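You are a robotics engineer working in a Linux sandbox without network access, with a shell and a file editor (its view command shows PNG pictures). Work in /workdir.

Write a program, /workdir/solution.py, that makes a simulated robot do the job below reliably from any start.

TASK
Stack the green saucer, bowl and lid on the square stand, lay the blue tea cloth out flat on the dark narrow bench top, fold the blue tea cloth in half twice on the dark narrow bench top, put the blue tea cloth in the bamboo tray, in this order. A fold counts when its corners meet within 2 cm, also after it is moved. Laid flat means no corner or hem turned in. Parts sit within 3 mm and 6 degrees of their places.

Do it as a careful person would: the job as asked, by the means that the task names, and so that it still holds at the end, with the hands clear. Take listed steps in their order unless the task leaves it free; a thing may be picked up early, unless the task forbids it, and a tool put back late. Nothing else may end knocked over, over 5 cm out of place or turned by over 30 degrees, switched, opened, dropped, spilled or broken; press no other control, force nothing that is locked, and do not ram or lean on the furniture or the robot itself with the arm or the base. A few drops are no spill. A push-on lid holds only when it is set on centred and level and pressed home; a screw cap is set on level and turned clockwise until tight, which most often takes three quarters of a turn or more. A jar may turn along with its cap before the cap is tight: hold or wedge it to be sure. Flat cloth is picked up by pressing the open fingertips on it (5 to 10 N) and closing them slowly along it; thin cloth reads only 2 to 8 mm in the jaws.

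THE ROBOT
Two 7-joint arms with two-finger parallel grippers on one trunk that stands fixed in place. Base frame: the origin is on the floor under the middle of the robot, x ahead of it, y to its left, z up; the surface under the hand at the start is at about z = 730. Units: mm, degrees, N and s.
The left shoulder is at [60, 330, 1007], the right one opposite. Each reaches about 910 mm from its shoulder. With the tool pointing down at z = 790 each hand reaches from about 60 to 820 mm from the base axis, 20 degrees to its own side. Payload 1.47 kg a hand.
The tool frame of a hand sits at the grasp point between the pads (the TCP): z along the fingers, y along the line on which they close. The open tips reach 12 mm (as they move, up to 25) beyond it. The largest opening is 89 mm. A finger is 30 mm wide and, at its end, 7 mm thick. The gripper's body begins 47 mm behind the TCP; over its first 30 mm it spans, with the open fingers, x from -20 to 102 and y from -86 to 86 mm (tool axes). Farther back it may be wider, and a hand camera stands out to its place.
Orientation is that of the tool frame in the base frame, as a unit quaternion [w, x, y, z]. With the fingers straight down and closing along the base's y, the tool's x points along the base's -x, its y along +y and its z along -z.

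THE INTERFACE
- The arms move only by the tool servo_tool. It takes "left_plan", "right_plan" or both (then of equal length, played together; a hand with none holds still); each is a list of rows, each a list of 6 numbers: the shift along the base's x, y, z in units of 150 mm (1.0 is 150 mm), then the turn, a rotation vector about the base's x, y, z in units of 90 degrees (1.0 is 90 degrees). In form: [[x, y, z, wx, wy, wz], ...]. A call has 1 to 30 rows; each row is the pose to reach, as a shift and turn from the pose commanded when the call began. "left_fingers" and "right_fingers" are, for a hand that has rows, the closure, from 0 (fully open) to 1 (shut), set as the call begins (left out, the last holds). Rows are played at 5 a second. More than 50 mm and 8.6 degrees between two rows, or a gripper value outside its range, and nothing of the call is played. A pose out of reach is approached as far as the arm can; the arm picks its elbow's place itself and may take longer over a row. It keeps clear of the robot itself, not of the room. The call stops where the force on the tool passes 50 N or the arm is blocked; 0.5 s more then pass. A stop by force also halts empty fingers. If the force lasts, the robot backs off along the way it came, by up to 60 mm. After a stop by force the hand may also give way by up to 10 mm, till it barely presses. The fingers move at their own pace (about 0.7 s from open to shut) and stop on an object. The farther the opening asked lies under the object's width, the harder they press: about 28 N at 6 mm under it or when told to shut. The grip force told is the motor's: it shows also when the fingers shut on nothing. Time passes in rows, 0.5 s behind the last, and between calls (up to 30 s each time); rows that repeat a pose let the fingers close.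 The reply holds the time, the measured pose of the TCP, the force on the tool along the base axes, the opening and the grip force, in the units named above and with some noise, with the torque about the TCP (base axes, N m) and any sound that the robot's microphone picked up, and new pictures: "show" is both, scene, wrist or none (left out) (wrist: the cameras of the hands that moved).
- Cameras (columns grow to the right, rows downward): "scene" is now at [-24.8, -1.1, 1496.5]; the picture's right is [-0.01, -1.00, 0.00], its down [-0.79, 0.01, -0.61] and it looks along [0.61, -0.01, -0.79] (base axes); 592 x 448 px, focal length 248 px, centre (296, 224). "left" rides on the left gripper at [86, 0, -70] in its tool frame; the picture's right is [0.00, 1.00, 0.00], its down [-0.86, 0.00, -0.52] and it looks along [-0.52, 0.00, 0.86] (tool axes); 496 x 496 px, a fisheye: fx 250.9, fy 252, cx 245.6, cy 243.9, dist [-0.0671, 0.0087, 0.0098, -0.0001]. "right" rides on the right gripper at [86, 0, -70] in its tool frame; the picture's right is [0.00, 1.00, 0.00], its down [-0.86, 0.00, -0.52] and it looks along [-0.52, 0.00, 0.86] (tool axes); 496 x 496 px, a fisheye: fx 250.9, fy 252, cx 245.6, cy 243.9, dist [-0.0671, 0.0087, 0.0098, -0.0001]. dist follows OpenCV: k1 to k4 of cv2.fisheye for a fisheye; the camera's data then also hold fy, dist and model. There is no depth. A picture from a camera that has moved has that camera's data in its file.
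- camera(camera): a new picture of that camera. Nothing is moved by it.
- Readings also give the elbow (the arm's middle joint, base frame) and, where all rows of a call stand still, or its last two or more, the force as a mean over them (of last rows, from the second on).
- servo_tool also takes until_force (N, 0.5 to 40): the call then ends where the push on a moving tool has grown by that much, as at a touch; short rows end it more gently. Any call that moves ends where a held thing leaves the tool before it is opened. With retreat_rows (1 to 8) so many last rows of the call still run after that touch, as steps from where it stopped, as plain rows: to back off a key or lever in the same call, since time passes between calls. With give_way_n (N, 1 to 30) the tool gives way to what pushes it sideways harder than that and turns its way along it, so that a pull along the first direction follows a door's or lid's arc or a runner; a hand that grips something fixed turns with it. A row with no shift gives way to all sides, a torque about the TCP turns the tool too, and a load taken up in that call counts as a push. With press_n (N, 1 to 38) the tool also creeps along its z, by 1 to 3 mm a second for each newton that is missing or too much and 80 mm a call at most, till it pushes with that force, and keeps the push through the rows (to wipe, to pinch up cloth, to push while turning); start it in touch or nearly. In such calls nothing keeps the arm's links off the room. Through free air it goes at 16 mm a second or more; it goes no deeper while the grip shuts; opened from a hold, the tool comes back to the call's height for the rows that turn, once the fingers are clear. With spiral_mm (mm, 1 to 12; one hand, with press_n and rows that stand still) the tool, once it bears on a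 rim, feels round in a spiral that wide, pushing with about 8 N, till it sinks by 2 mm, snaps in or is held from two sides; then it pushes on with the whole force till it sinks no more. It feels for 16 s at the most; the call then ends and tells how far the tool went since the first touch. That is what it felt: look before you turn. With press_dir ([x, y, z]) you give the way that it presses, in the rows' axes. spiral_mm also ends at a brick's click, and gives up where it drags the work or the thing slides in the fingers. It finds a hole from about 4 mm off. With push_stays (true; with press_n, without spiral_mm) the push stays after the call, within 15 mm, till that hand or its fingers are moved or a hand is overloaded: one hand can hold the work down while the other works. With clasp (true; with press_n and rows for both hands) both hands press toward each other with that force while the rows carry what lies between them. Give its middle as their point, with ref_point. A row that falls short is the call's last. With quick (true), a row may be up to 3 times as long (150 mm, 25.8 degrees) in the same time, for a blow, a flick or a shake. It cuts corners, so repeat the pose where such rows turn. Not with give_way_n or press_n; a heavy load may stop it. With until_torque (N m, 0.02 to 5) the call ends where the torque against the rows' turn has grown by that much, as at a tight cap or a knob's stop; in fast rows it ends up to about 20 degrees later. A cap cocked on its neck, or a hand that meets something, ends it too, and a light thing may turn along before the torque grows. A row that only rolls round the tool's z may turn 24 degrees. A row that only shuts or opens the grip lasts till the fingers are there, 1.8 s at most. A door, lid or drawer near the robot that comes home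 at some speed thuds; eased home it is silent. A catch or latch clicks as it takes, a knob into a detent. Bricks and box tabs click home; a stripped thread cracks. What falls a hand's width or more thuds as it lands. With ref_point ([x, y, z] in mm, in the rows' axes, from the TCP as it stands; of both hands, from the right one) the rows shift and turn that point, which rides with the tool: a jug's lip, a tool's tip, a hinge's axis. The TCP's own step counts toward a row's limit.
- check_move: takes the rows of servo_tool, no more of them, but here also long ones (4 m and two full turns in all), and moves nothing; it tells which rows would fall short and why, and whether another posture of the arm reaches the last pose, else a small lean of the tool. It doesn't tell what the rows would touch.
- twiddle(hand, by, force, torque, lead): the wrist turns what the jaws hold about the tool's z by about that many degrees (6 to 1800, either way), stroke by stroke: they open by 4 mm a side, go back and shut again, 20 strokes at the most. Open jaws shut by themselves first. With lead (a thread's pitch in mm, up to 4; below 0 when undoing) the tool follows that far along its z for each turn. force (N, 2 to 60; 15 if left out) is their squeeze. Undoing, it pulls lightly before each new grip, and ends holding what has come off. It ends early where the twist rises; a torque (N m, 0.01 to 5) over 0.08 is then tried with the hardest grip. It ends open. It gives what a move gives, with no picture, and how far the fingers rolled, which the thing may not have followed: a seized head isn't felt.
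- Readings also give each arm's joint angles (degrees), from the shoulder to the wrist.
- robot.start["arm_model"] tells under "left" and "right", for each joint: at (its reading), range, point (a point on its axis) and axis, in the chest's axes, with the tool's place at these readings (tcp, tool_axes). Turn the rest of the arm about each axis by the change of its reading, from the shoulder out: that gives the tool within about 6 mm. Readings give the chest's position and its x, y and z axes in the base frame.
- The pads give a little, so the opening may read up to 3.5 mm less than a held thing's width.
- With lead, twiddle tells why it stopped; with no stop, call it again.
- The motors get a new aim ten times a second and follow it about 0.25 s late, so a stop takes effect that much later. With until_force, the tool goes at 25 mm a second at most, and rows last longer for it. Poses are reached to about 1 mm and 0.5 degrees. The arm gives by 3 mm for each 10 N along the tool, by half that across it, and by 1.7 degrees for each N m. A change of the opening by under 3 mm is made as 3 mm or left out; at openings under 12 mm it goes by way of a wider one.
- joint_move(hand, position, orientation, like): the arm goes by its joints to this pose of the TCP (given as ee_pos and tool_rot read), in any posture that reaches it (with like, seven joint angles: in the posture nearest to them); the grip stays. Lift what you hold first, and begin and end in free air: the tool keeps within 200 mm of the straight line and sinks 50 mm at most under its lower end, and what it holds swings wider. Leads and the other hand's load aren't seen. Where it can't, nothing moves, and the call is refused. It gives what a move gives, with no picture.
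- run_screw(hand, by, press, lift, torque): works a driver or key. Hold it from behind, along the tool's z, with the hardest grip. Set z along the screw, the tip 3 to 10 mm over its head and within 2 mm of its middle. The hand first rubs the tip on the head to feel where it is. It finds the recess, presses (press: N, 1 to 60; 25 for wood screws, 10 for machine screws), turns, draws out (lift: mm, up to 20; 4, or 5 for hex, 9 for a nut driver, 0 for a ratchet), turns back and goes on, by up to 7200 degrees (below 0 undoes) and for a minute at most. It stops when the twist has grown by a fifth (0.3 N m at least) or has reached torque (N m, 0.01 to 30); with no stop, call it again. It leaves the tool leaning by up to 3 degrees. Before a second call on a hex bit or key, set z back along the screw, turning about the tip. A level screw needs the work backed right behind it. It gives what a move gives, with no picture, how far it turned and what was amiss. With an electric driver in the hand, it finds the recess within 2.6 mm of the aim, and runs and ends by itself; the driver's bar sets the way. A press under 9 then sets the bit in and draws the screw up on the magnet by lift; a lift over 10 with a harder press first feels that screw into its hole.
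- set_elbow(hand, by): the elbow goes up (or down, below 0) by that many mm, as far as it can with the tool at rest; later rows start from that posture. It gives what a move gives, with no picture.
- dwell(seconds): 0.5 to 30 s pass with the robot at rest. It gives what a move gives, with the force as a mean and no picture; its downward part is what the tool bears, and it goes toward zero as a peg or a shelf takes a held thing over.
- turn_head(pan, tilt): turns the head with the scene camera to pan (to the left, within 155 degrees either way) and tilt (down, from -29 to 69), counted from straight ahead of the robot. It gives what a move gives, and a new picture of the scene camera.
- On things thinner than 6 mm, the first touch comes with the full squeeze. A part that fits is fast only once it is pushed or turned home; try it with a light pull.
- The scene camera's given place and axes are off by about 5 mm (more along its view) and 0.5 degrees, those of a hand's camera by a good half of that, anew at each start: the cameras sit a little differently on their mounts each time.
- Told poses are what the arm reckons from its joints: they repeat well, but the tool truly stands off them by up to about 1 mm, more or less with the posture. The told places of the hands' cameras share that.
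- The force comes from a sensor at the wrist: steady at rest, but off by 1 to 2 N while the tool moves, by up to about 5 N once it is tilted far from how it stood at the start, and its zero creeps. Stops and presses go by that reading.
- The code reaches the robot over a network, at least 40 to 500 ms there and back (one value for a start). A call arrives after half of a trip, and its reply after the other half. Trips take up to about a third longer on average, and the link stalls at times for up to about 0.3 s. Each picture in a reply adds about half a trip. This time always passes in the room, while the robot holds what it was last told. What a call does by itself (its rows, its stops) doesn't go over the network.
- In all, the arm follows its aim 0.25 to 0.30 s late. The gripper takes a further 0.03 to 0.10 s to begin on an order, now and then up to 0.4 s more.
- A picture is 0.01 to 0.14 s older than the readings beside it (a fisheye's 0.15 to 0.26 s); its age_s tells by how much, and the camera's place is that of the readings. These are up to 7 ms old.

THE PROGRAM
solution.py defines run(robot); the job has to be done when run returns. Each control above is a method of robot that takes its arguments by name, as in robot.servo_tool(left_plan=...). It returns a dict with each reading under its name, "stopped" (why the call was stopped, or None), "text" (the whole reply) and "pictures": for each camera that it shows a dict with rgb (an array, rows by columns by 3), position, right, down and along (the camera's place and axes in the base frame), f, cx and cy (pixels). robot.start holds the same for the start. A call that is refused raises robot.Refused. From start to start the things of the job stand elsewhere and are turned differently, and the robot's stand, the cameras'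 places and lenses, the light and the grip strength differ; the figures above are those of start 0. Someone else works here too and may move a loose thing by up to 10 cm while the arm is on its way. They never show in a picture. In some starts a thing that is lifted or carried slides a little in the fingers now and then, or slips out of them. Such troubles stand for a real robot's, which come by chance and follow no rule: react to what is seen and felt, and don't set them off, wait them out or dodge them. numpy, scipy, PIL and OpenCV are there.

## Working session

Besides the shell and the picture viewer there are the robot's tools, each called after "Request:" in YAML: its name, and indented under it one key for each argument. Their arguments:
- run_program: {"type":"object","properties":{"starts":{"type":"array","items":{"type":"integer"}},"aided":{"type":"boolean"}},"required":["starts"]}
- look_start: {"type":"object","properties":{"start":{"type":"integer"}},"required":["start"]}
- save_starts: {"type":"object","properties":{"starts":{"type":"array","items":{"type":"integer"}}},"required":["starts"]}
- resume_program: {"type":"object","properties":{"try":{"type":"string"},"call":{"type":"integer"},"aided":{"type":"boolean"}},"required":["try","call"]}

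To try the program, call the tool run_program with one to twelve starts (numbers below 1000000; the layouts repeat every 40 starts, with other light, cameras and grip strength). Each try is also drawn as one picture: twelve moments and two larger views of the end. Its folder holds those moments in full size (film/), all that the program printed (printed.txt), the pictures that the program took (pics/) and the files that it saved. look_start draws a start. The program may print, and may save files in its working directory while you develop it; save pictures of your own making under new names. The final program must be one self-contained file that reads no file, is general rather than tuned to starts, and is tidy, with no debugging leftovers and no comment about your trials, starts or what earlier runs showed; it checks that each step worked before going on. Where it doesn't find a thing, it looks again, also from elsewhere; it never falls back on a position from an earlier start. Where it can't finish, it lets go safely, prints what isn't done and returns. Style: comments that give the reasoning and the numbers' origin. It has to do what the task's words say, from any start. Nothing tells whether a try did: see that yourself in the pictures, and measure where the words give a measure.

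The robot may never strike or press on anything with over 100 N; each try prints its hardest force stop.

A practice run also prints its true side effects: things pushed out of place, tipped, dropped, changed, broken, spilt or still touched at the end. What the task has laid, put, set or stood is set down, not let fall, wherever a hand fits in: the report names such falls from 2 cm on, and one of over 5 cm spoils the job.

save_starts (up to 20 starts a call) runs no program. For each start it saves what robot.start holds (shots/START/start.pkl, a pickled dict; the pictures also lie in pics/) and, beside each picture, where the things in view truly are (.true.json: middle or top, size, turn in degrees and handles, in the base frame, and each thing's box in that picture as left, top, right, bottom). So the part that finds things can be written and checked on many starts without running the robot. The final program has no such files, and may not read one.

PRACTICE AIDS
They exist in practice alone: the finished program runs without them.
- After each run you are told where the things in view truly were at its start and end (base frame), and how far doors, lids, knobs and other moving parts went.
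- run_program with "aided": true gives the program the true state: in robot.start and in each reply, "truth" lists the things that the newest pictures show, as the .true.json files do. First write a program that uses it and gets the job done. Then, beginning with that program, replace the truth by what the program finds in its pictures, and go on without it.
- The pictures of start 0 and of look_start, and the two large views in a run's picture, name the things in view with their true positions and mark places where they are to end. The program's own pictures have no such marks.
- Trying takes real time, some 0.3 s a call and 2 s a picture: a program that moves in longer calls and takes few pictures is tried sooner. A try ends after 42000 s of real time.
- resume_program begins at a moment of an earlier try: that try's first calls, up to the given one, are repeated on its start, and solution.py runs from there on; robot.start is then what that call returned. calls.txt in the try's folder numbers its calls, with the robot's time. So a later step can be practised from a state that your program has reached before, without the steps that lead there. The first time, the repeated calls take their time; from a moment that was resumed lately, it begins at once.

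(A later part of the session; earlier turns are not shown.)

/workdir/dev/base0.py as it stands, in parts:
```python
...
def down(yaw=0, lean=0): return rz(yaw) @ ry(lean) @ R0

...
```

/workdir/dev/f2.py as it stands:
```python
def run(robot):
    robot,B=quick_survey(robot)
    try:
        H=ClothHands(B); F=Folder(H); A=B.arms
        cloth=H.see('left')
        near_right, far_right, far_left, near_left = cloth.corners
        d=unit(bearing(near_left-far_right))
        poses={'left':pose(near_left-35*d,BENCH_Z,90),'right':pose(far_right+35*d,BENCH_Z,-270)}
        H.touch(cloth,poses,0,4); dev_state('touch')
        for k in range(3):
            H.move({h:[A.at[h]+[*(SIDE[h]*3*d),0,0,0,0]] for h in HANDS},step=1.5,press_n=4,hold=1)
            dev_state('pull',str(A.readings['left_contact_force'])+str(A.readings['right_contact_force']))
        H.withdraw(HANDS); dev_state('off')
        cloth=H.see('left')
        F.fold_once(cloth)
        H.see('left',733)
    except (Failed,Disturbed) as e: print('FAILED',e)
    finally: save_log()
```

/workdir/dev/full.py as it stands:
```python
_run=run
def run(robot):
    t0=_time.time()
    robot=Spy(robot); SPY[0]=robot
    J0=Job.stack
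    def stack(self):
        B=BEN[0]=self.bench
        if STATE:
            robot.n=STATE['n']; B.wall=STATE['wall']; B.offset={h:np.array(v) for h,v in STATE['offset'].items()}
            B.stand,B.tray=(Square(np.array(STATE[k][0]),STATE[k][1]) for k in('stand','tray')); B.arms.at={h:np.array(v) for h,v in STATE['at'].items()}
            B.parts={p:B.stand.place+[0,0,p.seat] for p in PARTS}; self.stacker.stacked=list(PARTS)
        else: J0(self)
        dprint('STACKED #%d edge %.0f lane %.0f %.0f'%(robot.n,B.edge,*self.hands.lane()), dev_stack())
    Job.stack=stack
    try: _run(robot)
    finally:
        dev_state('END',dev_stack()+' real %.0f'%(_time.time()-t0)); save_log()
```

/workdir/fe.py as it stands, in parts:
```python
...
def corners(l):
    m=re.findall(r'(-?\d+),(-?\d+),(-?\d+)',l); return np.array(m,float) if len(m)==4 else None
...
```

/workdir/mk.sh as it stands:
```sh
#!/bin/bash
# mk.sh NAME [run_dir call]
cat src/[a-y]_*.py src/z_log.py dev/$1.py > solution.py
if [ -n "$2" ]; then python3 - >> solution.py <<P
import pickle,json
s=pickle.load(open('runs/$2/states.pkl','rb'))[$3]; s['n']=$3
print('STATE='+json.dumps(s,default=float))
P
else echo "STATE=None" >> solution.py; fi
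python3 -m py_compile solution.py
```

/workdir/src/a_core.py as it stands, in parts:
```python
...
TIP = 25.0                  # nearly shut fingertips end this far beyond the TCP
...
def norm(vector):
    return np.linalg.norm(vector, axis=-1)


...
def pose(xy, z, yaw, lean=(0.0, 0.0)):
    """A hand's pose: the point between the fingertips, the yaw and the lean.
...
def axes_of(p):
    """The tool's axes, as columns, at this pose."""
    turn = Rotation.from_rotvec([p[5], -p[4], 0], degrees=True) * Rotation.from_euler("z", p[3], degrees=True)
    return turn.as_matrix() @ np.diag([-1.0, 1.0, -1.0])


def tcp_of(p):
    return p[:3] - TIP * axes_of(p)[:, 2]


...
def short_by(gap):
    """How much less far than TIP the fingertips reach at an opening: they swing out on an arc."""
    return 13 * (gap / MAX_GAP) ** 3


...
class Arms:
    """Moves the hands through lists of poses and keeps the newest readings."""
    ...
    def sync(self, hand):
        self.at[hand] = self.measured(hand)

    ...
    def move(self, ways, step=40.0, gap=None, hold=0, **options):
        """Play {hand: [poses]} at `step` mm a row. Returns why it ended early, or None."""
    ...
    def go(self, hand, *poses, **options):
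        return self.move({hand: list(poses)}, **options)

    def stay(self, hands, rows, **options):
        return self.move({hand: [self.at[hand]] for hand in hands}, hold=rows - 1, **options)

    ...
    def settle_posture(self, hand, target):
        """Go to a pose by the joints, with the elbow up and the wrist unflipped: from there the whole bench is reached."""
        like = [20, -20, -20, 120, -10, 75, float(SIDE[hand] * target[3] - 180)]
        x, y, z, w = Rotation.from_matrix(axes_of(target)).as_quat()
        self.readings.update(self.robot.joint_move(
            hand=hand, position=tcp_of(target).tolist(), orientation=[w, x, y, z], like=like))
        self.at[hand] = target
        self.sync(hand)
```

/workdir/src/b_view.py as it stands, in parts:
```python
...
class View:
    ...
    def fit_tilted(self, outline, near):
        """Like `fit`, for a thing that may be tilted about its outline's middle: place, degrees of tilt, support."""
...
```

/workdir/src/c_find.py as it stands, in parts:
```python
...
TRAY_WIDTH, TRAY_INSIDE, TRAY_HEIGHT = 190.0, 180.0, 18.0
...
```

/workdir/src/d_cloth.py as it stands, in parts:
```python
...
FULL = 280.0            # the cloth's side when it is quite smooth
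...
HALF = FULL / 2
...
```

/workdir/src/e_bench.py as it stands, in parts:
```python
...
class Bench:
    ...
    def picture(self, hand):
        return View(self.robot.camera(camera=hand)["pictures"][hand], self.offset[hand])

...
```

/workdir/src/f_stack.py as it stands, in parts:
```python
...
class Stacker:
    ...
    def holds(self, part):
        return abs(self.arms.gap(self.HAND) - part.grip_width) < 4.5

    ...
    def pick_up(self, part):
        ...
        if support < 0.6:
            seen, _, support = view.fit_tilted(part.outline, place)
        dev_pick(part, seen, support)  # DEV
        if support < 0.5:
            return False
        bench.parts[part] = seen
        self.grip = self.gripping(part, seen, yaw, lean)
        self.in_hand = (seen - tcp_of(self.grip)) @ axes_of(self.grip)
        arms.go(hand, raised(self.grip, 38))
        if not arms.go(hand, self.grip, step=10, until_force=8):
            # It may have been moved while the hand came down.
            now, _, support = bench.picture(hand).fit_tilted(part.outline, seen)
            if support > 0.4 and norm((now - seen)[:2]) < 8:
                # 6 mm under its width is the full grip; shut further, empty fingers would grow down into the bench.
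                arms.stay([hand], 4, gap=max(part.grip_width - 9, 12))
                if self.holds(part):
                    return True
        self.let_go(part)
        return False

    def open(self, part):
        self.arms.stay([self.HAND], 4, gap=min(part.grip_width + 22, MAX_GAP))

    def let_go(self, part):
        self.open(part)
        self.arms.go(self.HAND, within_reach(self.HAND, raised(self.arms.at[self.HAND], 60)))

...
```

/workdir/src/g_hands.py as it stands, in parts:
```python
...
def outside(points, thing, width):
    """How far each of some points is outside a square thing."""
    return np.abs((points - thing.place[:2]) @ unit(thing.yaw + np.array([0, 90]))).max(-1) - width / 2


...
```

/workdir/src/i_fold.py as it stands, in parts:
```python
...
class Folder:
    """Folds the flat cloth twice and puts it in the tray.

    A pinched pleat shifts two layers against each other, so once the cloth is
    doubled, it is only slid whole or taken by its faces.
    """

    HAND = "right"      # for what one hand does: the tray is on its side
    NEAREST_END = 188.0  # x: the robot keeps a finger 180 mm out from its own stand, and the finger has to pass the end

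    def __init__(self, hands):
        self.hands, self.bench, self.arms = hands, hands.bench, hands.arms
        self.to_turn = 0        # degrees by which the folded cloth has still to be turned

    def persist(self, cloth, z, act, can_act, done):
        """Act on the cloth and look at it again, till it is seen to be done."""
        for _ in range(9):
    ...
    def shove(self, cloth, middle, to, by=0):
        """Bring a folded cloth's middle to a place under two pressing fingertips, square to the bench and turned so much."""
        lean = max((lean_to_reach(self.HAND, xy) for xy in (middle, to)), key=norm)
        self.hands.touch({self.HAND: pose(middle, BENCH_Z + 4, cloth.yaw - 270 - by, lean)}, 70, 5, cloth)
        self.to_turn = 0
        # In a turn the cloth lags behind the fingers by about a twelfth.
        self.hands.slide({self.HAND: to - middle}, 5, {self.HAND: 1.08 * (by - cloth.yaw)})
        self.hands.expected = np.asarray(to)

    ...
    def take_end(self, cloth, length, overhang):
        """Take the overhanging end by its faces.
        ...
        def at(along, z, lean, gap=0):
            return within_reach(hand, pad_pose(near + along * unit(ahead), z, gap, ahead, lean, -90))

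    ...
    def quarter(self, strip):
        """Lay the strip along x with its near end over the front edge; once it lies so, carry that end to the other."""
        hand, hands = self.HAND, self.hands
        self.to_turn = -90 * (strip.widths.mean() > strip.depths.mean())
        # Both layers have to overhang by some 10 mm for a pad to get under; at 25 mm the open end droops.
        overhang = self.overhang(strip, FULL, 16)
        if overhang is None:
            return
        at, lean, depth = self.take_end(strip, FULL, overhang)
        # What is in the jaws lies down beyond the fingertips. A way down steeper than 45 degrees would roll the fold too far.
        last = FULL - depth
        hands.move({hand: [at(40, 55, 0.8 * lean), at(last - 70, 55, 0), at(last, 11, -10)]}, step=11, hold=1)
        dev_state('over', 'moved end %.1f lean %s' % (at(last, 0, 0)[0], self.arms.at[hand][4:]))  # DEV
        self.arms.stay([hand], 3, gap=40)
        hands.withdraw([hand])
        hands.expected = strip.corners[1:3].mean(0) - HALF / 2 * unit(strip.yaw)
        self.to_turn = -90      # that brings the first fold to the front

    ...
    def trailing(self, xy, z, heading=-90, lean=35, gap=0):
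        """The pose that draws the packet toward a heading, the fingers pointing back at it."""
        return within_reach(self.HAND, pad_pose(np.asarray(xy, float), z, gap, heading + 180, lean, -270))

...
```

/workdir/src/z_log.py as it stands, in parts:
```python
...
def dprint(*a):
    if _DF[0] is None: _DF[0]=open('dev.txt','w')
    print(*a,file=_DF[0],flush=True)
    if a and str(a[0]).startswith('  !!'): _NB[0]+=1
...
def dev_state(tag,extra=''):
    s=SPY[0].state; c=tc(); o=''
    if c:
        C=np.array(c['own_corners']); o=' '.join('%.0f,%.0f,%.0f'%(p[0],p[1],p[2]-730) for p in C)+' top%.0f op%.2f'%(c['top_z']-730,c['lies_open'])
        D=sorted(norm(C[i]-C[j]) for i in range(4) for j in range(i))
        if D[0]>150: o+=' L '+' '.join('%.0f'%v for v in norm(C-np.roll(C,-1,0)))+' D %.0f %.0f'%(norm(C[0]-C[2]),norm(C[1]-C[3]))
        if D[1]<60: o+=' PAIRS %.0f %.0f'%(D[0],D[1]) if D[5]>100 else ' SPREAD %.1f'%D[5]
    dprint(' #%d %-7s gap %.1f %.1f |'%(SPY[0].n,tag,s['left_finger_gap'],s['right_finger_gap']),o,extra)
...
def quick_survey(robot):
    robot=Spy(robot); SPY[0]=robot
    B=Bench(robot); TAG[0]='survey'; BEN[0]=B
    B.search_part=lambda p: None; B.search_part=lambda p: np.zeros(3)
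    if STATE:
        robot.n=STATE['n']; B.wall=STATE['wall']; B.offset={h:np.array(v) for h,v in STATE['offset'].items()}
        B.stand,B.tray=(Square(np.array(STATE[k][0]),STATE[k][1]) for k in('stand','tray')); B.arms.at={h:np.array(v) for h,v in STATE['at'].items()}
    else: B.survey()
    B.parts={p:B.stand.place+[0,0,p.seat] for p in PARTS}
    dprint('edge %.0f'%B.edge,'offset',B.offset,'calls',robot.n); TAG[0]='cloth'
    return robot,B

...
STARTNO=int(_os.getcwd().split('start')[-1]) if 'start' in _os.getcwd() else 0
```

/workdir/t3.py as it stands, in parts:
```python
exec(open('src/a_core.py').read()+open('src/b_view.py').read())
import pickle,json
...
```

```bash
cd /workdir; python3 f2.py 080 081 | grep -v "^[0-9]" | cut -c1-260; diff src_old7/i_fold.py src/i_fold.py | head -90
```

```text
      -17,-22 z13(52) -22,+17 z12(52) up1:-22,+17 z12(52) shu:-22,+18 z13(53) pin:-22,+18 z13(53) han:+20,+10 z44(53) tdA:-11,+2 z2(40) tdB:-16,-14 z7(43) tdA:-16,-12 z4(45) tdB:-18,-16 z3(46) tdA:-17,-14 z4(46) tdB:-18,-16 z4(47) tdA:-17,-14 z4(46) tdB:-18,-1
      +5,+2 z5(8) +1,-5 z5(8) up1:+1,-5 z5(8) shu:+1,-4 z5(8) pin:+0,-4 z5(7) han:+10,-2 z2(21) tdA:-2,+6 z5(9) tdB:-2,+5 z5(9) tdA:-3,+8 z5(12) tdB:-2,+6 z5(10) tdA:-3,+8 z5(13) tdB:-2,+6 z5(11) tdA:-3,+8 z5(13) tdB:-2,+6 z5(11) in:+0,+2 z5(8) -0,+3 z5(8)
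      +3,-4 z8(9) -4,-4 z8(10) -3,-4 z8(10) up1:-3,-4 z8(10) shu:-4,-4 z9(10) pin:-4,-3 z8(9) han:+16,-2 z2(31) in:+0,-2 z9(10) +0,-1 z9(10)
      +3,+1 z2(9) +1,-3 z3(9) +1,-2 z2(9) up1:+1,-2 z2(9) shu:+1,-2 z3(8) pin:+1,-2 z3(8) han:+8,+1 z2(18) tdA:+0,+12 z0(22) tdB:-2,+6 z1(12) tdA:-2,+18 z0(23) tdB:-2,+6 z1(12) tdA:+0,+6 z0(12) tdB:-2,+6 z1(12) tdA:-2,+20 z0(27) tdB:-2,+6 z1(12) in:+1,+0 z2(10
      -4,+2 z3(11) +2,+3 z3(10) up1:+2,+3 z3(10) shu:+2,+4 z3(10) pin:+3,+4 z3(10) han:+10,+4 z2(18) tdA:-6,+8 z3(20) tdB:-8,+7 z4(17) tdA:-7,+10 z3(21) tdB:-8,+8 z3(19) tdA:-6,+12 z3(23) tdB:-6,+8 z3(18) tdA:-6,+8 z3(19) tdB:-6,+7 z3(16) in:-5,+3 z4(14) -5,+3
      -2,-8 z9(13) -8,+2 z9(12) -8,+2 z9(12) up1:-8,+2 z9(12) shu:-10,+2 z9(13) pin:-9,+2 z9(13) han:+12,+0 z15(24) tdA:-2,+4 z5(22) tdB:-4,-10 z9(16) tdA:+0,+7 z5(29) tdB:-3,-10 z9(15) tdA:+2,+8 z5(29) tdB:-2,-8 z10(14) tdA:-2,-5 z8(11) tdB:-1,-8 z9(13) in:+0
      +6,-2 z4(10) -2,-6 z4(10) -2,-6 z4(10) up2:-2,-6 z4(10) shu:-2,-6 z5(10) pin:+0,-4 z4(9) han:+12,-1 z5(24) in:+0,+1 z4(8) +0,+1 z4(8)
      +6,+2 z5(9) +1,-7 z5(10) +2,-6 z5(10) up1:+2,-6 z5(10) shu:+2,-6 z5(9) pin:+2,-6 z5(9) han:+12,-3 z5(15) in:-0,+8 z6(11) -0,+8 z6(11)
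      -6,+0 z4(11) +0,+5 z4(10) -1,+6 z4(10) up1:-0,+6 z4(11) shu:-1,+6 z4(10) pin:-0,+6 z4(10) han:+12,+2 z4(15) in:-7,+0 z4(11) -8,-0 z4(12)
      +8,+0 z3(15) +0,-6 z3(14) +0,-8 z3(15) up1:+0,-8 z3(15) shu:+0,-6 z3(14) pin:+0,-7 z3(14) han:+10,-6 z4(22) in:+2,+2 z3(11) +2,+3 z3(11)
      +6,-1 z2(8) -1,-6 z2(9) -1,-6 z2(8) up1:-1,-6 z2(8) shu:-0,-6 z2(8) pin:-0,-5 z2(8) han:+10,-4 z3(17) in:-0,+2 z2(7) -0,+2 z2(7)
      +6,+2 z2(11) +1,-6 z2(11) +2,-6 z2(11) up1:+2,-6 z2(11) shu:+2,-5 z3(10) pin:+1,-4 z3(10) han:+10,-3 z4(21) in:+1,+3 z3(7) +1,+2 z3(7)
      -3,-6 z20(21) -4,+2 z14(15) -4,+2 z14(15) up1:-4,+2 z14(15) shu:-5,+2 z14(16) pin:-5,+2 z14(16) han:+32,-5 z11(37) in:-4,-5 z14(15) -3,-5 z14(15)
      +0,+2 z4(5) +2,+0 z4(4) +2,+0 z4(4) up1:+2,+0 z4(4) shu:+2,+0 z4(4) pin:+2,+1 z4(5) han:+22,-9 z5(29) tdA:+8,+5 z2(24) tdB:+6,+4 z3(22) tdA:+10,+4 z1(25) tdB:-1,+4 z2(9) tdA:+11,+4 z0(25) tdB:+2,+4 z2(12) tdA:+10,+4 z0(25) tdB:-1,+4 z1(9) in:-2,+1 z2(5) 
      +0,+2 z3(4) +1,+0 z3(4) +2,-0 z3(4) up1:+1,-0 z3(4) shu:+2,+0 z3(5) pin:+2,+0 z3(5) han:+10,-0 z2(19) tdA:-6,+10 z0(17) tdB:-6,+8 z1(15) tdA:-6,+10 z0(17) tdB:-6,+8 z1(15) tdA:-6,+9 z0(16) tdB:-6,+8 z1(15) tdA:-6,+9 z0(16) tdB:-6,+8 z1(14) in:-3,+4 z2(8)
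      +2,+0 z3(7) +0,-2 z3(6) +0,-2 z3(6) up1:+0,-1 z3(6) shu:+0,-1 z3(7) pin:+0,-1 z3(7) han:+22,-8 z2(28) tdA:+0,+8 z1(19) tdB:+0,+6 z0(17) tdA:+6,+16 z15(33) tdB:+5,+14 z2(34) tdA:+8,+22 z16(37) tdB:+6,+13 z2(33) tdA:+8,+22 z16(37) tdB:+7,+12 z3(33) in:-2,+
      +6,-4 z9(12) -4,-6 z9(11) -4,-6 z9(12) up1:-4,-6 z9(12) shu:-4,-6 z9(12) pin:-4,-6 z8(11) han:+12,-6 z9(26) in:+2,-2 z5(6) +2,-2 z5(7)
      +29,-5 z11(37) !SPOILT
      +14,-4 z16(22) -4,-14 z15(21) up7:-4,-16 z12(21) shu:-5,-16 z12(22) pin:-6,-16 z12(23) han:+18,-12 z18(39) tdA:+12,-4 z7(19) tdB:+12,-8 z7(24) tdA:+13,-5 z6(23) tdB:+14,-8 z7(26) tdA:+14,-6 z6(25) tdB:+14,-8 z7(27) tdA:+14,-6 z6(24) tdB:+14,-8 z7(27) in:
      -6,-0 z3(9) +0,+6 z2(9) up7:-1,+5 z2(8) shu:-6,+4 z2(10) pin:-6,+4 z2(9) han:+11,+1 z29(36) tdA:-3,-12 z2(21) tdB:-2,-15 z3(29) tdA:+0,-11 z2(27) tdB:+0,-17 z3(35) tdA:+1,-12 z2(29) tdB:+0,-17 z3(35) tdA:+0,-12 z3(29) tdB:+0,-16 z3(35) in:+0,-15 z3(33) +
      -1,+2 z10(13) +2,+0 z8(10) +2,+2 z8(11) up1:+2,+2 z8(11) shu:+2,+2 z8(11) pin:+2,+1 z7(9) han:+22,-2 z4(30) in:-2,-0 z8(12) -2,-0 z8(12)
      +8,+2 z2(10) +2,-9 z2(11) +3,-8 z2(11) up1:+3,-8 z2(11) shu:+2,-8 z2(11) pin:+2,-8 z2(11) han:+8,-2 z7(16) in:+3,+2 z2(7) +3,+2 z2(7)
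      +12,+0 z1(14) -0,-12 z1(15) +0,-12 z1(14) up1:+1,-12 z1(14) shu:+1,-12 z2(14) pin:+0,-12 z2(14) han:+13,-16 z2(34) in:+31,+0 z1(61) +31,+1 z1(61)
97c97
<     def take_end(self, cloth, length, overhang, yaw):
---
>     def take_end(self, cloth, length, overhang):
105c105
<             return within_reach(hand, pad_pose(near + along * unit(ahead), z, gap, ahead, lean, yaw))
---
>             return within_reach(hand, pad_pose(near + along * unit(ahead), z, gap, ahead, lean, -90))
106a107,108
>         # Work near the robot's body takes the shoulder far round, so begin with the arm untwisted.
>         self.bench.park(hand)
114c116
<                      (-clear - (4 + below) * slope, below, lean)]
---
>                      (-3 - below * slope, below, lean)]
118c120
<         else:
---
>         else:  # DEV
146c148
<         at, lean, depth = self.take_end(strip, FULL, overhang, -90)
---
>         at, lean, depth = self.take_end(strip, FULL, overhang)
165,167c167,169
<     def trailing(self, y, z, gap=0, lean=35):
<         """The pose that holds the packet in line with the tray's middle, the fingers pointing back along the way in."""
<         return within_reach(self.HAND, pad_pose(np.array([self.bench.tray.place[0], y]), z, gap, 90, lean, -270))
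---
>     def trailing(self, xy, z, heading=-90, lean=35, gap=0):
>         """The pose that draws the packet toward a heading, the fingers pointing back at it."""
>         return within_reach(self.HAND, pad_pose(np.asarray(xy, float), z, gap, heading + 180, lean, -270))
170,176c172,188
<         """Brush the hanging packet onto the bench and draw it over the tray's rim. Returns the y at which the fingers end."""
<         rim, left = self.hands.lane()
<         start, last = min(rim + 250, left - 45), self.bench.tray.place[1] - 45    # its middle trails 45 mm behind
<         # It hangs down by 120 mm. If it meets the bench steeply, the hem of the foremost layer may be turned under.
<         stops = [(start, 160), (start - 5, 128), (0.45 * rim + 0.55 * start, 95), (rim + 70, 55), (rim + 35, 40),
<                  (rim - 30, 40), (rim - 90, 28), (last, 16)]
<         self.hands.move({self.HAND: [self.trailing(y, z) for y, z in stops]}, step=12, hold=1)
---
>         """Draw the hanging packet onto the bench, round a bend and over the tray's rim. Returns where the fingers end.
> 
>         Let down on the flat top, a corner that flares may be turned under; the front edge brushes it back."""
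>         edge, tray, (rim, left) = self.bench.edge, self.bench.tray.place[:2], self.hands.lane()
>         y, last = min(rim + 220, left - 105), tray - [0, 45]      # its middle trails 45 mm behind
>         # It hangs down by 120 mm, and its layers flare by up to 25.
>         way = [self.trailing((edge + x, y), z, 0, lean) for x, z, lean in ((-35, 165, 15), (-35, 80, 15), (30, 50, 25), (90, 42, 25))]
>         # It follows like a trailer whose axle is 108 mm behind the grip. The axle's bend is wider than half the
>         # packet, so that the inner side is drawn too and not pushed.
>         bend = 110
>         for heading in np.arange(0, -91, -10):
>             axle = (tray[0] - bend, y - bend) + bend * unit(heading + 90)
>             way.append(self.trailing(axle + 108 * unit(heading), 42, heading, 25))
>         way += [self.trailing(last + [0, 50], 28), self.trailing(last, 16)]
>         self.hands.move({self.HAND: way[:1]}, step=15, hold=2)
>         dev_state('edge')  # DEV
>         self.hands.move({self.HAND: way[1:]}, step=12, hold=1)
190c202
<         at, lean, _ = self.take_end(packet, HALF, overhang, -270)
---
>         at, lean, _ = self.take_end(packet, HALF, overhang)
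200c212
<             hands.move({hand: [self.trailing(last + 30, 70), self.trailing(last + 90, 170, lean=10)]}, step=15)
---
>             hands.move({hand: [self.trailing(last + [0, 30], 70), self.trailing(last + [0, 90], 170, lean=10)]}, step=15)
204,205c216,217
<         hands.move({hand: [self.trailing(last, 16, 24)]}, gap=24, hold=2)
<         hands.move({hand: [self.trailing(last - 30, 40, 24), self.trailing(last, 130, 24, lean=0)]}, step=15)
---
>         hands.move({hand: [self.trailing(last, 16, gap=24)]}, gap=24, hold=2)
>         hands.move({hand: [self.trailing(last - [0, 30], 40, gap=24), self.trailing(last, 130, lean=0, gap=24)]}, step=15)
```

```bash
cd /workdir; cat > dev/p3.py <<'E'
def run(robot):
    A=Arms(robot); h='right'
    def show(t): print(t,np.round(A.readings[h+'_joint angles']),np.round(A.readings[h+'_elbow']),A.at[h].round(), 'left',A.at['left'].round())
    show('start')
    J=np.array(A.readings[h+'_joint angles'])
    def jm(target,like):
        x,y,z,w=Rotation.from_matrix(axes_of(target)).as_quat()
        try:
            A.readings.update(robot.joint_move(hand=h,position=tcp_of(target).tolist(),orientation=[w,x,y,z],like=[float(v) for v in like])); A.at[h]=target; A.sync(h); show('ok')
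        except robot.Refused as e: print('refused',e)
    T=A.at[h].copy(); like=np.array([20,-20,-20,120,-10,75,-T[3]-180])
    jm(T,like)
    r=robot.set_elbow(hand=h,by=200); A.readings.update(r); A.sync(h); show('elbow'); print(r['text'][:300])
    jm(T,like)
    jm(T,(like+np.array(A.readings[h+'_joint angles']))/2)
    jm(T,like)
    jm(pose((480,-330),1000,T[3]),like)
    jm(T,like)
E
./mk.sh p3
```

```text
(no output)
```

Request:
resume_program:
  try: "083_start1047"
  call: 197

```text
start 1047: the program ran to its end; ended at 465 s after 7 calls; force stops 0; side effects: none; picture: runs/084_start1047/film.png
truly, at the start (base frame, mm): square brewing stand middle [561.0, 273.0, 737.0], turned 167.0 degrees; green saucer middle [544.0, 406.0, 739.0], turned 86.0 degrees; brewing bowl middle [437.0, 424.0, 753.0], turned 61.0 degrees; brewing bowl lid middle [374.0, 246.0, 743.0], turned 68.0 degrees; blue tea cloth middle [604.0, 49.0, 749.0], its own corners [[589.0, 2.0, 731.0], [595.0, 115.0, 731.0], [607.0, 71.0, 773.0], [619.0, -70.0, 731.0]], 24% lying open; dark narrow bench top top [524.0, -265.0, 730.0], turned -90.0 degrees; cloth tray top [500.0, -255.0, 735.0], turned -90.0 degrees; bamboo tray middle [500.0, -255.0, 739.0], turned -90.0 degrees
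truly, at the end (base frame, mm): square brewing stand middle [561.0, 273.0, 737.0], turned 167.0 degrees; green saucer middle [560.0, 273.0, 748.0], turned 42.0 degrees; brewing bowl middle [560.0, 273.0, 767.0], turned 64.0 degrees; brewing bowl lid middle [560.0, 273.0, 797.0], turned 68.0 degrees; blue tea cloth middle [529.0, 33.0, 738.0], its own corners [[561.0, -113.0, 733.0], [592.0, 62.0, 738.0], [487.0, 76.0, 750.0], [393.0, -49.0, 731.0]], 44% lying open; dark narrow bench top top [524.0, -265.0, 730.0], turned -90.0 degrees; cloth tray top [500.0, -255.0, 735.0], turned -90.0 degrees; upper lantern storey middle [410.0, -455.0, 750.0], turned -90.0 degrees; bamboo tray middle [500.0, -255.0, 739.0], turned -90.0 degrees; lantern floor middle [410.0, -555.0, 745.0], turned -90.0 degrees; large lantern roof middle [535.0, -500.0, 753.0], turned -90.0 degrees; finished pagoda lantern middle [678.0, -530.0, 869.0], turned -90.0 degrees; frog finial middle [400.0, -670.0, 746.0], turned -90.0 degrees; lantern plinth middle [540.0, -680.0, 748.0], turned -90.0 degrees
start [-130.   40.  133.  135.  -29.   77.  109.] [ -14. -479. 1254.] [ 400. -380.  969. -270.   -0.   -0.] left [548. 133. 858. 270.  -0.   0.]
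ok [  4. -26. -10. 137.  -5.  69.  86.] [ -21. -345. 1293.] [ 399. -380.  970. -270.   -0.   -0.] left [548. 133. 858. 270.  -0.   0.]
elbow [  4. -26. -10. 137.  -5.  69.  86.] [ -21. -344. 1293.] [ 400. -380.  969. -270.   -0.   -0.] left [548. 133. 858. 270.  -0.   0.]
clock: 457.9
left_ee_pos: [548.0, 133.0, 883.1]
left_tool_rot: [-0.001, 0.705, 0.709, 0.0]
left_contact_force: [0.0, 0.1, -0.1]
left_moment: [-0.01, -0.01, 0.0]
left_finger_gap: 47.6
left_finger_force: 0.1
left_joint angles: [-28.9, 27.1, 57.4, 110.0, -27.0, 57.8, 131.0]
left_elbow: [220.0, 368.0, 1
ok [  4. -26. -10. 137.  -5.  69.  86.] [ -21. -344. 1293.] [ 400. -380.  969. -270.   -0.   -0.] left [548. 133. 858. 270.  -0.   0.]
ok [  4. -26. -10. 137.  -5.  69.  86.] [ -21. -344. 1293.] [ 400. -380.  969. -270.   -0.   -0.] left [548. 133. 858. 270.  -0.   0.]
ok [  4. -26. -10. 137.  -5.  69.  86.] [ -21. -344. 1293.] [ 400. -380.  969. -270.   -0.   -0.] left [548. 133. 858. 270.  -0.   0.]
ok [ 22. -12. -20. 119.  -4.  72.  94.] [  55. -352. 1304.] [ 480. -330. 1001. -270.   -0.    0.] left [548. 133. 858. 270.  -0.   0.]
ok [  4. -26. -10. 137.  -5.  69.  86.] [ -22. -345. 1293.] [ 400. -380.  970. -270.    0.   -0.] left [548. 133. 858. 270.  -0.   0.]
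```

```bash
cd /workdir; cat > ed.py <<'E'
def sub(f,a,b,n=1):
    f='src/'+f if not f.startswith(('src/','dev/')) else f
    s=open(f).read(); assert s.count(a)>=1,(f,a); open(f,'w').write(s.replace(a,b) if n==0 else s.replace(a,b,n))
E
python3 - <<'E'
from ed import sub
sub('a_core.py',"""        self.readings.update(self.robot.joint_move(
            hand=hand, position=tcp_of(target).tolist(), orientation=[w, x, y, z], like=like))
        self.at[hand] = target
        self.sync(hand)
""","""        # The robot's search for a way may fail by chance. If it keeps failing, the arm works on as it is.
        for p in (raised(target, rise) for rise in (0, 2, 30, 60)):
            try:
                self.readings.update(self.robot.joint_move(
                    hand=hand, position=tcp_of(p).tolist(), orientation=[w, x, y, z], like=like))
            except self.robot.Refused:
                dprint('   refused')  # DEV
                continue
            self.at[hand] = p
            self.sync(hand)
            return
""")
sub('f_stack.py',"""        arms.go(hand, raised(self.grip, 38))
        if not arms.go(hand, self.grip, step=10, until_force=8):
            # It may have been moved while the hand came down.
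            now, _, support = bench.picture(hand).fit_tilted(part.outline, seen)
            if support > 0.4 and norm((now - seen)[:2]) < 8:
                # 6 mm under its width is the full grip; shut further, empty fingers would grow down into the bench.
                arms.stay([hand], 4, gap=max(part.grip_width - 9, 12))
                if self.holds(part):
                    return True
        self.let_go(part)
        return False
""","""        # It may be moved while the hand comes down, and a finger on its rim would tip it unfelt. So look again
        # with the fingertips 7 mm over it, and once more before the jaws shut.
        for rise in (part.height + 7 + TIP - short_by(opening) - part.grip_height, 0):
            if arms.go(hand, raised(self.grip, rise), step=10, hold=1, until_force=8):
                break
            now, _, support = bench.picture(hand).fit_tilted(part.outline, seen)
            dev_last(part, rise, now - seen, support)  # DEV
            if support < 0.4 or norm((now - seen)[:2]) > 8:
                break
        else:
            # 6 mm under its width is the full grip; shut further, empty fingers would grow down into the bench.
            arms.stay([hand], 4, gap=max(part.grip_width - 9, 12))
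            if self.holds(part):
                return True
        self.let_go(part)
        return False
""")
sub('z_log.py',"_ST=[0]","""def dev_last(part,rise,d,support):
    if support<.5 or norm(d[:2])>4: dprint('   last look',part.name,round(rise),d.round(1),'%.2f'%support)
_ST=[0]""")
sub('i_fold.py',"""        # What is in the jaws lies down beyond the fingertips. A way down steeper than 45 degrees would roll the fold too far.
        last = FULL - depth
""","""        # What is in the jaws lies down beyond the fingertips, and slides on by 4 mm as it falls.
        # A way down steeper than 45 degrees would roll the fold too far.
        last = FULL - depth - 4
""")
sub('i_fold.py',"cloth.yaw - 270 - by, lean)","cloth.yaw - (180 if by else 270), lean)")
sub('i_fold.py',"self.to_turn = -90 * (strip","self.to_turn = self.TURN * (strip")
sub('i_fold.py',"self.to_turn = -90      # that","self.to_turn = self.TURN      # that")
sub('i_fold.py',"    NEAREST_END =","    TURN = -90\n    NEAREST_END =")
E
cat > dev/t2.py <<'E'
VARIANT='D' if (STARTNO//40)%2 else 'E'
if VARIANT=='E': Folder.TURN=90
else:
    def bring(self, packet):
        hand, hands, bench = self.HAND, self.hands, self.bench
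        if outside(packet.middle, bench.tray, TRAY_INSIDE) < 0:
            return self.shove(packet, packet.corners.mean(0), bench.tray.place[:2])
        overhang = self.overhang(packet, HALF, 20)
        if overhang is None: return
        at, lean, _ = self.take_end(packet, HALF, overhang)
        hands.move({hand: [at(50, 90, lean), at(100, 160, 10)]}, step=15)
        dev_state('hang')
        edge, tray = bench.edge, bench.tray.place[:2]
        last = tray + [45, 0]
        way = [self.trailing((edge + x, tray[1]), z, 0, lean) for x, z, lean in ((-35, 165, 15), (-35, 80, 15), (30, 50, 25), (90, 42, 25))]
        way += [self.trailing(last - [100, 0], 42, 0, 25), self.trailing(last - [50, 0], 28, 0), self.trailing(last, 16, 0)]
        hands.move({hand: way[:1]}, step=15, hold=2)
        dev_state('edge')
        hands.move({hand: way[1:]}, step=12, hold=1)
        dev_state('in', str(self.arms.at[hand].round()))
        bench.picture(hand)
        hands.move({hand: [self.trailing(last, 16, 0, gap=24)]}, gap=24, hold=2)
        hands.move({hand: [self.trailing(last + [30, 0], 40, 0, gap=24), self.trailing(last, 130, 0, lean=0, gap=24)]}, step=15)
        hands.expected = tray
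    Folder.bring_to_tray=bring
E
cat dev/full.py >> dev/t2.py; sed -i "s/    robot=Spy(robot); SPY\[0\]=robot/    robot=Spy(robot); SPY[0]=robot; dprint('VARIANT',VARIANT,STARTNO)/" dev/t2.py; ./mk.sh t2; grep -c . runs/082_start23/dev.txt; grep -l "STARTNO" dev/*
```

```text
65
dev/l1.py
dev/n2.py
dev/n3.py
dev/t2.py
```

```bash
cd /workdir && ls && wc -l src/*.py && cat dev/t2.py && cat mk.sh mkfinal.sh
```

```text
__pycache__
cc.py
cv.py
dev
dl.sh
ed.py
f2.py
fallback_083.py
fe.py
ft.py
hg.py
hv.py
kin.py
last.sh
lay.py
lg.py
lp.py
ls1.py
lv.py
mk.sh
mkfinal.sh
mont.py
mv.py
mv2.py
ov.py
pe.pkl
pe.py
pe2.py
pe3.py
pics
pr.sh
pv.py
rc.py
runs
shots
show.py
sm.py
sm.sh
solution.py
src
src_old1
src_old2
src_old3
src_old4
src_old5
src_old6
src_old7
src_old8
start0
t10.py
t11.py
t12.py
t13.py
t14.py
t15.py
t16.py
t17.py
t18.py
t19.py
t2.py
t3.py
t4.py
t5.py
t6.py
t7.py
t8.py
t9.py
tab.py
tv.py
uv.py
v
   237 src/a_core.py
   122 src/b_view.py
   148 src/c_find.py
   168 src/d_cloth.py
   146 src/e_bench.py
   259 src/f_stack.py
   164 src/g_hands.py
   331 src/h_spread.py
   220 src/i_fold.py
    70 src/j_job.py
    96 src/z_log.py
  1961 total
VARIANT='D' if (STARTNO//40)%2 else 'E'
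if VARIANT=='E': Folder.TURN=90
else:
    def bring(self, packet):
        hand, hands, bench = self.HAND, self.hands, self.bench
        if outside(packet.middle, bench.tray, TRAY_INSIDE) < 0:
            return self.shove(packet, packet.corners.mean(0), bench.tray.place[:2])
        overhang = self.overhang(packet, HALF, 20)
        if overhang is None: return
        at, lean, _ = self.take_end(packet, HALF, overhang)
        hands.move({hand: [at(50, 90, lean), at(100, 160, 10)]}, step=15)
        dev_state('hang')
        edge, tray = bench.edge, bench.tray.place[:2]
        last = tray + [45, 0]
        way = [self.trailing((edge + x, tray[1]), z, 0, lean) for x, z, lean in ((-35, 165, 15), (-35, 80, 15), (30, 50, 25), (90, 42, 25))]
        way += [self.trailing(last - [100, 0], 42, 0, 25), self.trailing(last - [50, 0], 28, 0), self.trailing(last, 16, 0)]
        hands.move({hand: way[:1]}, step=15, hold=2)
        dev_state('edge')
        hands.move({hand: way[1:]}, step=12, hold=1)
        dev_state('in', str(self.arms.at[hand].round()))
        bench.picture(hand)
        hands.move({hand: [self.trailing(last, 16, 0, gap=24)]}, gap=24, hold=2)
        hands.move({hand: [self.trailing(last + [30, 0], 40, 0, gap=24), self.trailing(last, 130, 0, lean=0, gap=24)]}, step=15)
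        hands.expected = tray
    Folder.bring_to_tray=bring
_run=run
def run(robot):
    t0=_time.time()
    robot=Spy(robot); SPY[0]=robot; dprint('VARIANT',VARIANT,STARTNO)
    J0=Job.stack
    def stack(self):
        B=BEN[0]=self.bench
        if STATE:
            robot.n=STATE['n']; B.wall=STATE['wall']; B.offset={h:np.array(v) for h,v in STATE['offset'].items()}
            B.stand,B.tray=(Square(np.array(STATE[k][0]),STATE[k][1]) for k in('stand','tray')); B.arms.at={h:np.array(v) for h,v in STATE['at'].items()}
            B.parts={p:B.stand.place+[0,0,p.seat] for p in PARTS}; self.stacker.stacked=list(PARTS)
        else: J0(self)
        dprint('STACKED #%d edge %.0f lane %.0f %.0f'%(robot.n,B.edge,*self.hands.lane()), dev_stack())
    Job.stack=stack
    try: _run(robot)
    finally:
        dev_state('END',dev_stack()+' real %.0f'%(_time.time()-t0)); save_log()
#!/bin/bash
# mk.sh NAME [run_dir call]
cat src/[a-y]_*.py src/z_log.py dev/$1.py > solution.py
if [ -n "$2" ]; then python3 - >> solution.py <<P
import pickle,json
s=pickle.load(open('runs/$2/states.pkl','rb'))[$3]; s['n']=$3
print('STATE='+json.dumps(s,default=float))
P
else echo "STATE=None" >> solution.py; fi
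python3 -m py_compile solution.py
#!/bin/bash
cat src/[a-y]_*.py | grep -v '# DEV$' > solution.py
python3 -m py_compile solution.py && ! grep -n 'dprint\|dev_\|DEV' solution.py; wc -l solution.py; awk 'length>125' solution.py | wc -l
```

```bash
cd /workdir && cat src/i_fold.py
```

```text
# ---------------------------------------------------------------- folding and putting away

def pad_pose(xy, z, gap, toward, lean, yaw):
    """The pose that has the edge of the lower pad at a place and height, the fingers leaning toward a bearing."""
    reach, rise = gap / 2 * unit(lean) + short_by(gap) * unit(lean - 90)
    return pose(xy + reach * unit(toward), BENCH_Z + z + rise, toward + yaw, lean * unit(toward))


class Folder:
    """Folds the flat cloth twice and puts it in the tray.

    A pinched pleat shifts two layers against each other, so once the cloth is
    doubled, it is only slid whole or taken by its faces.
    """

    HAND = "right"      # for what one hand does: the tray is on its side
    TURN = -90
    NEAREST_END = 188.0  # x: the robot keeps a finger 180 mm out from its own stand, and the finger has to pass the end

    def __init__(self, hands):
        self.hands, self.bench, self.arms = hands, hands.bench, hands.arms
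        self.to_turn = 0        # degrees by which the folded cloth has still to be turned

    def persist(self, cloth, z, act, can_act, done):
        """Act on the cloth and look at it again, till it is seen to be done."""
        for _ in range(9):
            try:
                act(cloth)
            except Disturbed as trouble:
                print(f"Folding the cloth: {trouble}; looking again.")
                dprint('  !!', trouble)  # DEV
                self.hands.let_go()
            cloth = self.hands.see(self.HAND, BENCH_Z + z)
            if done(cloth):
                return cloth
            if not can_act(cloth):
                break
        raise Spoilt

    def first_fold(self, flat):
        return self.persist(flat, 2, self.halve, Cloth.is_flat, Cloth.is_halved)

    def second_fold(self, strip):
        return self.persist(strip, 3, self.quarter, Cloth.is_halved, Cloth.is_quartered)

    def store(self, packet):
        return self.persist(packet, 6, self.bring_to_tray, Cloth.is_packet, self.in_tray)

    def halve(self, cloth):
        """Lift the cloth by the middles of two sides, so that its own weight brings the halves together."""
        hands = self.hands
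        near_right, far_right, far_left, near_left = cloth.corners
        ends = {"left": (near_left + far_left) / 2, "right": (near_right + far_right) / 2}
        across = bearing(ends["left"] - ends["right"])
        poses = {hand: within_reach(hand, pose(end - SIDE[hand] * 20 * unit(across), BENCH_Z, LAYING_YAW[hand] + across - 90))
                 for hand, end in ends.items()}
        span, lane = norm((poses["left"] - poses["right"])[:2]), np.mean(hands.lane())
        hands.pinch(poses, cloth)
        hands.move({hand: [raised(self.arms.at[hand], 100),
                           within_reach(hand, pose((cloth.middle[0] - 30, lane + SIDE[hand] * (span / 2 - 1)),
                                                   BENCH_Z + HALF + 30, LAYING_YAW[hand]))] for hand in HANDS}, step=20, hold=1)
        dev_state('up')  # DEV
        hands.check_held(HANDS)
        # Draw the hanging halves over the front edge, and let go with the fingers trailing so that the fold lies down.
        hands.follow([(-10, 165, 0)], step=20, hold=2)
        hands.follow([(-10, 87, 0), (50, 53, 0), (110, 30, -17), (172, 13, -35)], step=20, hold=1)
        dev_state('drawn')  # DEV
        self.arms.stay(HANDS, 3, gap=27)
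        hands.follow([(200, 48, -35), (170, 130, 0)], step=30)
        hands.expected = np.array([self.bench.edge + 115, lane])

    def shove(self, cloth, middle, to, by=0):
        """Bring a folded cloth's middle to a place under two pressing fingertips, square to the bench and turned so much."""
        lean = max((lean_to_reach(self.HAND, xy) for xy in (middle, to)), key=norm)
        self.hands.touch({self.HAND: pose(middle, BENCH_Z + 4, cloth.yaw - (180 if by else 270), lean)}, 70, 5, cloth)
        self.to_turn = 0
        # In a turn the cloth lags behind the fingers by about a twelfth.
        self.hands.slide({self.HAND: to - middle}, 5, {self.HAND: 1.08 * (by - cloth.yaw)})
        self.hands.expected = np.asarray(to)

    def overhang(self, cloth, length, wanted):
        """How far a folded cloth reaches over the front edge, if it lies as wanted. Else shoves it there and returns None."""
        edge = find_edge(cloth.view, self.bench.edge)
        x = max(edge - wanted, self.NEAREST_END) + length / 2
        middle = cloth.corners[1:3].mean(0) - length / 2 * unit(cloth.yaw)
        dprint('   over %.1f yaw %.1f' % (edge + length / 2 - middle[0], cloth.yaw))  # DEV
        right, left = self.hands.lane()
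        if self.to_turn:
            self.shove(cloth, cloth.corners.mean(0), (x, (right + left) / 2 - 10), self.to_turn)
        elif abs(middle[0] - x) > 2.5 or abs(cloth.yaw) > 3:
            self.shove(cloth, middle, (x, np.clip(middle[1], right + 90, left - 120)))
        else:
            return edge + length / 2 - middle[0]
        return None

    def take_end(self, cloth, length, overhang):
        """Take the overhanging end by its faces.

        Returns the hand's pose as a function of the way from that end, its lean, and how deep the end is in the jaws."""
        hand, hands, arms, ahead, wide = self.HAND, self.hands, self.arms, cloth.yaw, 86
        near = cloth.corners[1:3].mean(0) - length * unit(ahead)

        def at(along, z, lean, gap=0):
            return within_reach(hand, pad_pose(near + along * unit(ahead), z, gap, ahead, lean, -90))

        # Work near the robot's body takes the shoulder far round, so begin with the arm untwisted.
        self.bench.park(hand)
        if self.bench.travel(hand, at(-15, 60, 10, wide), z=820, gap=wide):
            raise Disturbed("the hand did not get to the front edge")
        # The lean brings one pad below the bench's top while the other is still above it. Near the robot's body
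        # there is only room to lean less, to go less deep and to pass the end more closely.
        for lean, below, clear in ((28, -22, 8), (24, -22, 8), *((21, -18, clear) for clear in (8, 6.5, 5, 3.5))):
            slope, closing = np.tan(np.radians(lean)), 17 - lean / 2
            stops = [(-clear - 15, 60, lean - 5), (-clear, 10, lean - 5), (-clear, -4, lean - 5),
                     (-3 - below * slope, below, lean)]
            if arms.reaches({hand: [at(along - 1, z, tilt + 0.5, wide) for along, z, tilt in stops]
                             + [at(overhang, closing, lean + 1)]}, step=8):
                break
        else:  # DEV
            dprint('   no way down')  # DEV
        over, *down = (at(*stop, wide) for stop in stops)
        hands.move({hand: [over]}, hold=1)
        if not cloth.shows_in(self.bench.picture(hand)):
            raise Disturbed("the cloth was moved")
        arms.go(hand, *down, step=8, hold=1)
        arms.go(hand, at(overhang + 2, below, lean, wide), step=3, until_force=3)
        under = min((arms.measured(hand) - at(0, 0, lean, wide))[:2] @ unit(ahead) - 1, overhang)
        hands.move({hand: [at(along, z, lean, wide) for along, z in ((under, below), (under + 2, 2), (overhang + 8, closing))]},
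                   step=6, hold=1)
        dev_state('up%.0f' % under, 'lean %d clear %.1f' % (lean, clear))  # DEV
        # The jaws are quicker than the arm: closed in one go, the lower pad would push the end over.
        for gap in np.linspace(wide, 14, 6)[1:]:
            arms.go(hand, at(overhang + 8, closing, lean, gap), gap=gap, hold=1)
        arms.stay([hand], 2, gap=0)
        dev_state('shut')  # DEV
        hands.tighten([hand], 10)
        return at, lean, -below / unit(lean)[0]

    def quarter(self, strip):
        """Lay the strip along x with its near end over the front edge; once it lies so, carry that end to the other."""
        hand, hands = self.HAND, self.hands
        self.to_turn = self.TURN * (strip.widths.mean() > strip.depths.mean())
        # Both layers have to overhang by some 10 mm for a pad to get under; at 25 mm the open end droops.
        overhang = self.overhang(strip, FULL, 16)
        if overhang is None:
            return
        at, lean, depth = self.take_end(strip, FULL, overhang)
        # What is in the jaws lies down beyond the fingertips, and slides on by 4 mm as it falls.
        # A way down steeper than 45 degrees would roll the fold too far.
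        last = FULL - depth - 4
        hands.move({hand: [at(40, 55, 0.8 * lean), at(last - 70, 55, 0), at(last, 11, -10)]}, step=11, hold=1)
        dev_state('over', 'moved end %.1f lean %s' % (at(last, 0, 0)[0], self.arms.at[hand][4:]))  # DEV
        self.arms.stay([hand], 3, gap=40)
        hands.withdraw([hand])
        hands.expected = strip.corners[1:3].mean(0) - HALF / 2 * unit(strip.yaw)
        self.to_turn = self.TURN      # that brings the first fold to the front

    def in_tray(self, packet):
        self.bench.locate_tray()
        dprint('   out of tray %.0f' % outside(packet.outline, self.bench.tray, TRAY_INSIDE).max())  # DEV
        if outside(packet.outline, self.bench.tray, TRAY_INSIDE).max() > 1:
            return False
        if not packet.is_quartered(dent=13):    # the fingers leave a dent in the fold
            raise Spoilt
        return True

    def trailing(self, xy, z, heading=-90, lean=35, gap=0):
        """The pose that draws the packet toward a heading, the fingers pointing back at it."""
        return within_reach(self.HAND, pad_pose(np.asarray(xy, float), z, gap, heading + 180, lean, -270))

    def trail_in(self):
        """Draw the hanging packet onto the bench, round a bend and over the tray's rim. Returns where the fingers end.

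        Let down on the flat top, a corner that flares may be turned under; the front edge brushes it back."""
        edge, tray, (rim, left) = self.bench.edge, self.bench.tray.place[:2], self.hands.lane()
        y, last = min(rim + 220, left - 105), tray - [0, 45]      # its middle trails 45 mm behind
        # It hangs down by 120 mm, and its layers flare by up to 25.
        way = [self.trailing((edge + x, y), z, 0, lean) for x, z, lean in ((-35, 165, 15), (-35, 80, 15), (30, 50, 25), (90, 42, 25))]
        # It follows like a trailer whose axle is 108 mm behind the grip. The axle's bend is wider than half the
        # packet, so that the inner side is drawn too and not pushed.
        bend = 110
        for heading in np.arange(0, -91, -10):
            axle = (tray[0] - bend, y - bend) + bend * unit(heading + 90)
            way.append(self.trailing(axle + 108 * unit(heading), 42, heading, 25))
        way += [self.trailing(last + [0, 50], 28), self.trailing(last, 16)]
        self.hands.move({self.HAND: way[:1]}, step=15, hold=2)
        dev_state('edge')  # DEV
        self.hands.move({self.HAND: way[1:]}, step=12, hold=1)
        dev_state('in')  # DEV
        return last

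    def bring_to_tray(self, packet):
        """Take the packet by its first fold and trail it into the tray.

        Held there, neither fold can roll, and the dragging draws all four layers straight."""
        hand, hands, bench = self.HAND, self.hands, self.bench
        if outside(packet.middle, bench.tray, TRAY_INSIDE) < 0:
            return self.shove(packet, packet.corners.mean(0), bench.tray.place[:2])
        overhang = self.overhang(packet, HALF, 20)
        if overhang is None:
            return
        at, lean, _ = self.take_end(packet, HALF, overhang)
        hands.move({hand: [at(50, 90, lean), at(100, 160, 10)]}, step=15)
        dev_state('hang')  # DEV
        for _ in range(3):
            hands.check_held([hand])
            last = self.trail_in()
            if shows_tray(bench.picture(hand), bench.tray):
                break
            print("The tray is no longer where it was; looking for it.")
            dprint('  !! tray moved')  # DEV
            hands.move({hand: [self.trailing(last + [0, 30], 70), self.trailing(last + [0, 90], 170, lean=10)]}, step=15)
            bench.locate_tray()
        else:
            raise Disturbed("the tray keeps moving")
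        hands.move({hand: [self.trailing(last, 16, gap=24)]}, gap=24, hold=2)
        hands.move({hand: [self.trailing(last - [0, 30], 40, gap=24), self.trailing(last, 130, lean=0, gap=24)]}, step=15)
        hands.expected = bench.tray.place[:2]
```

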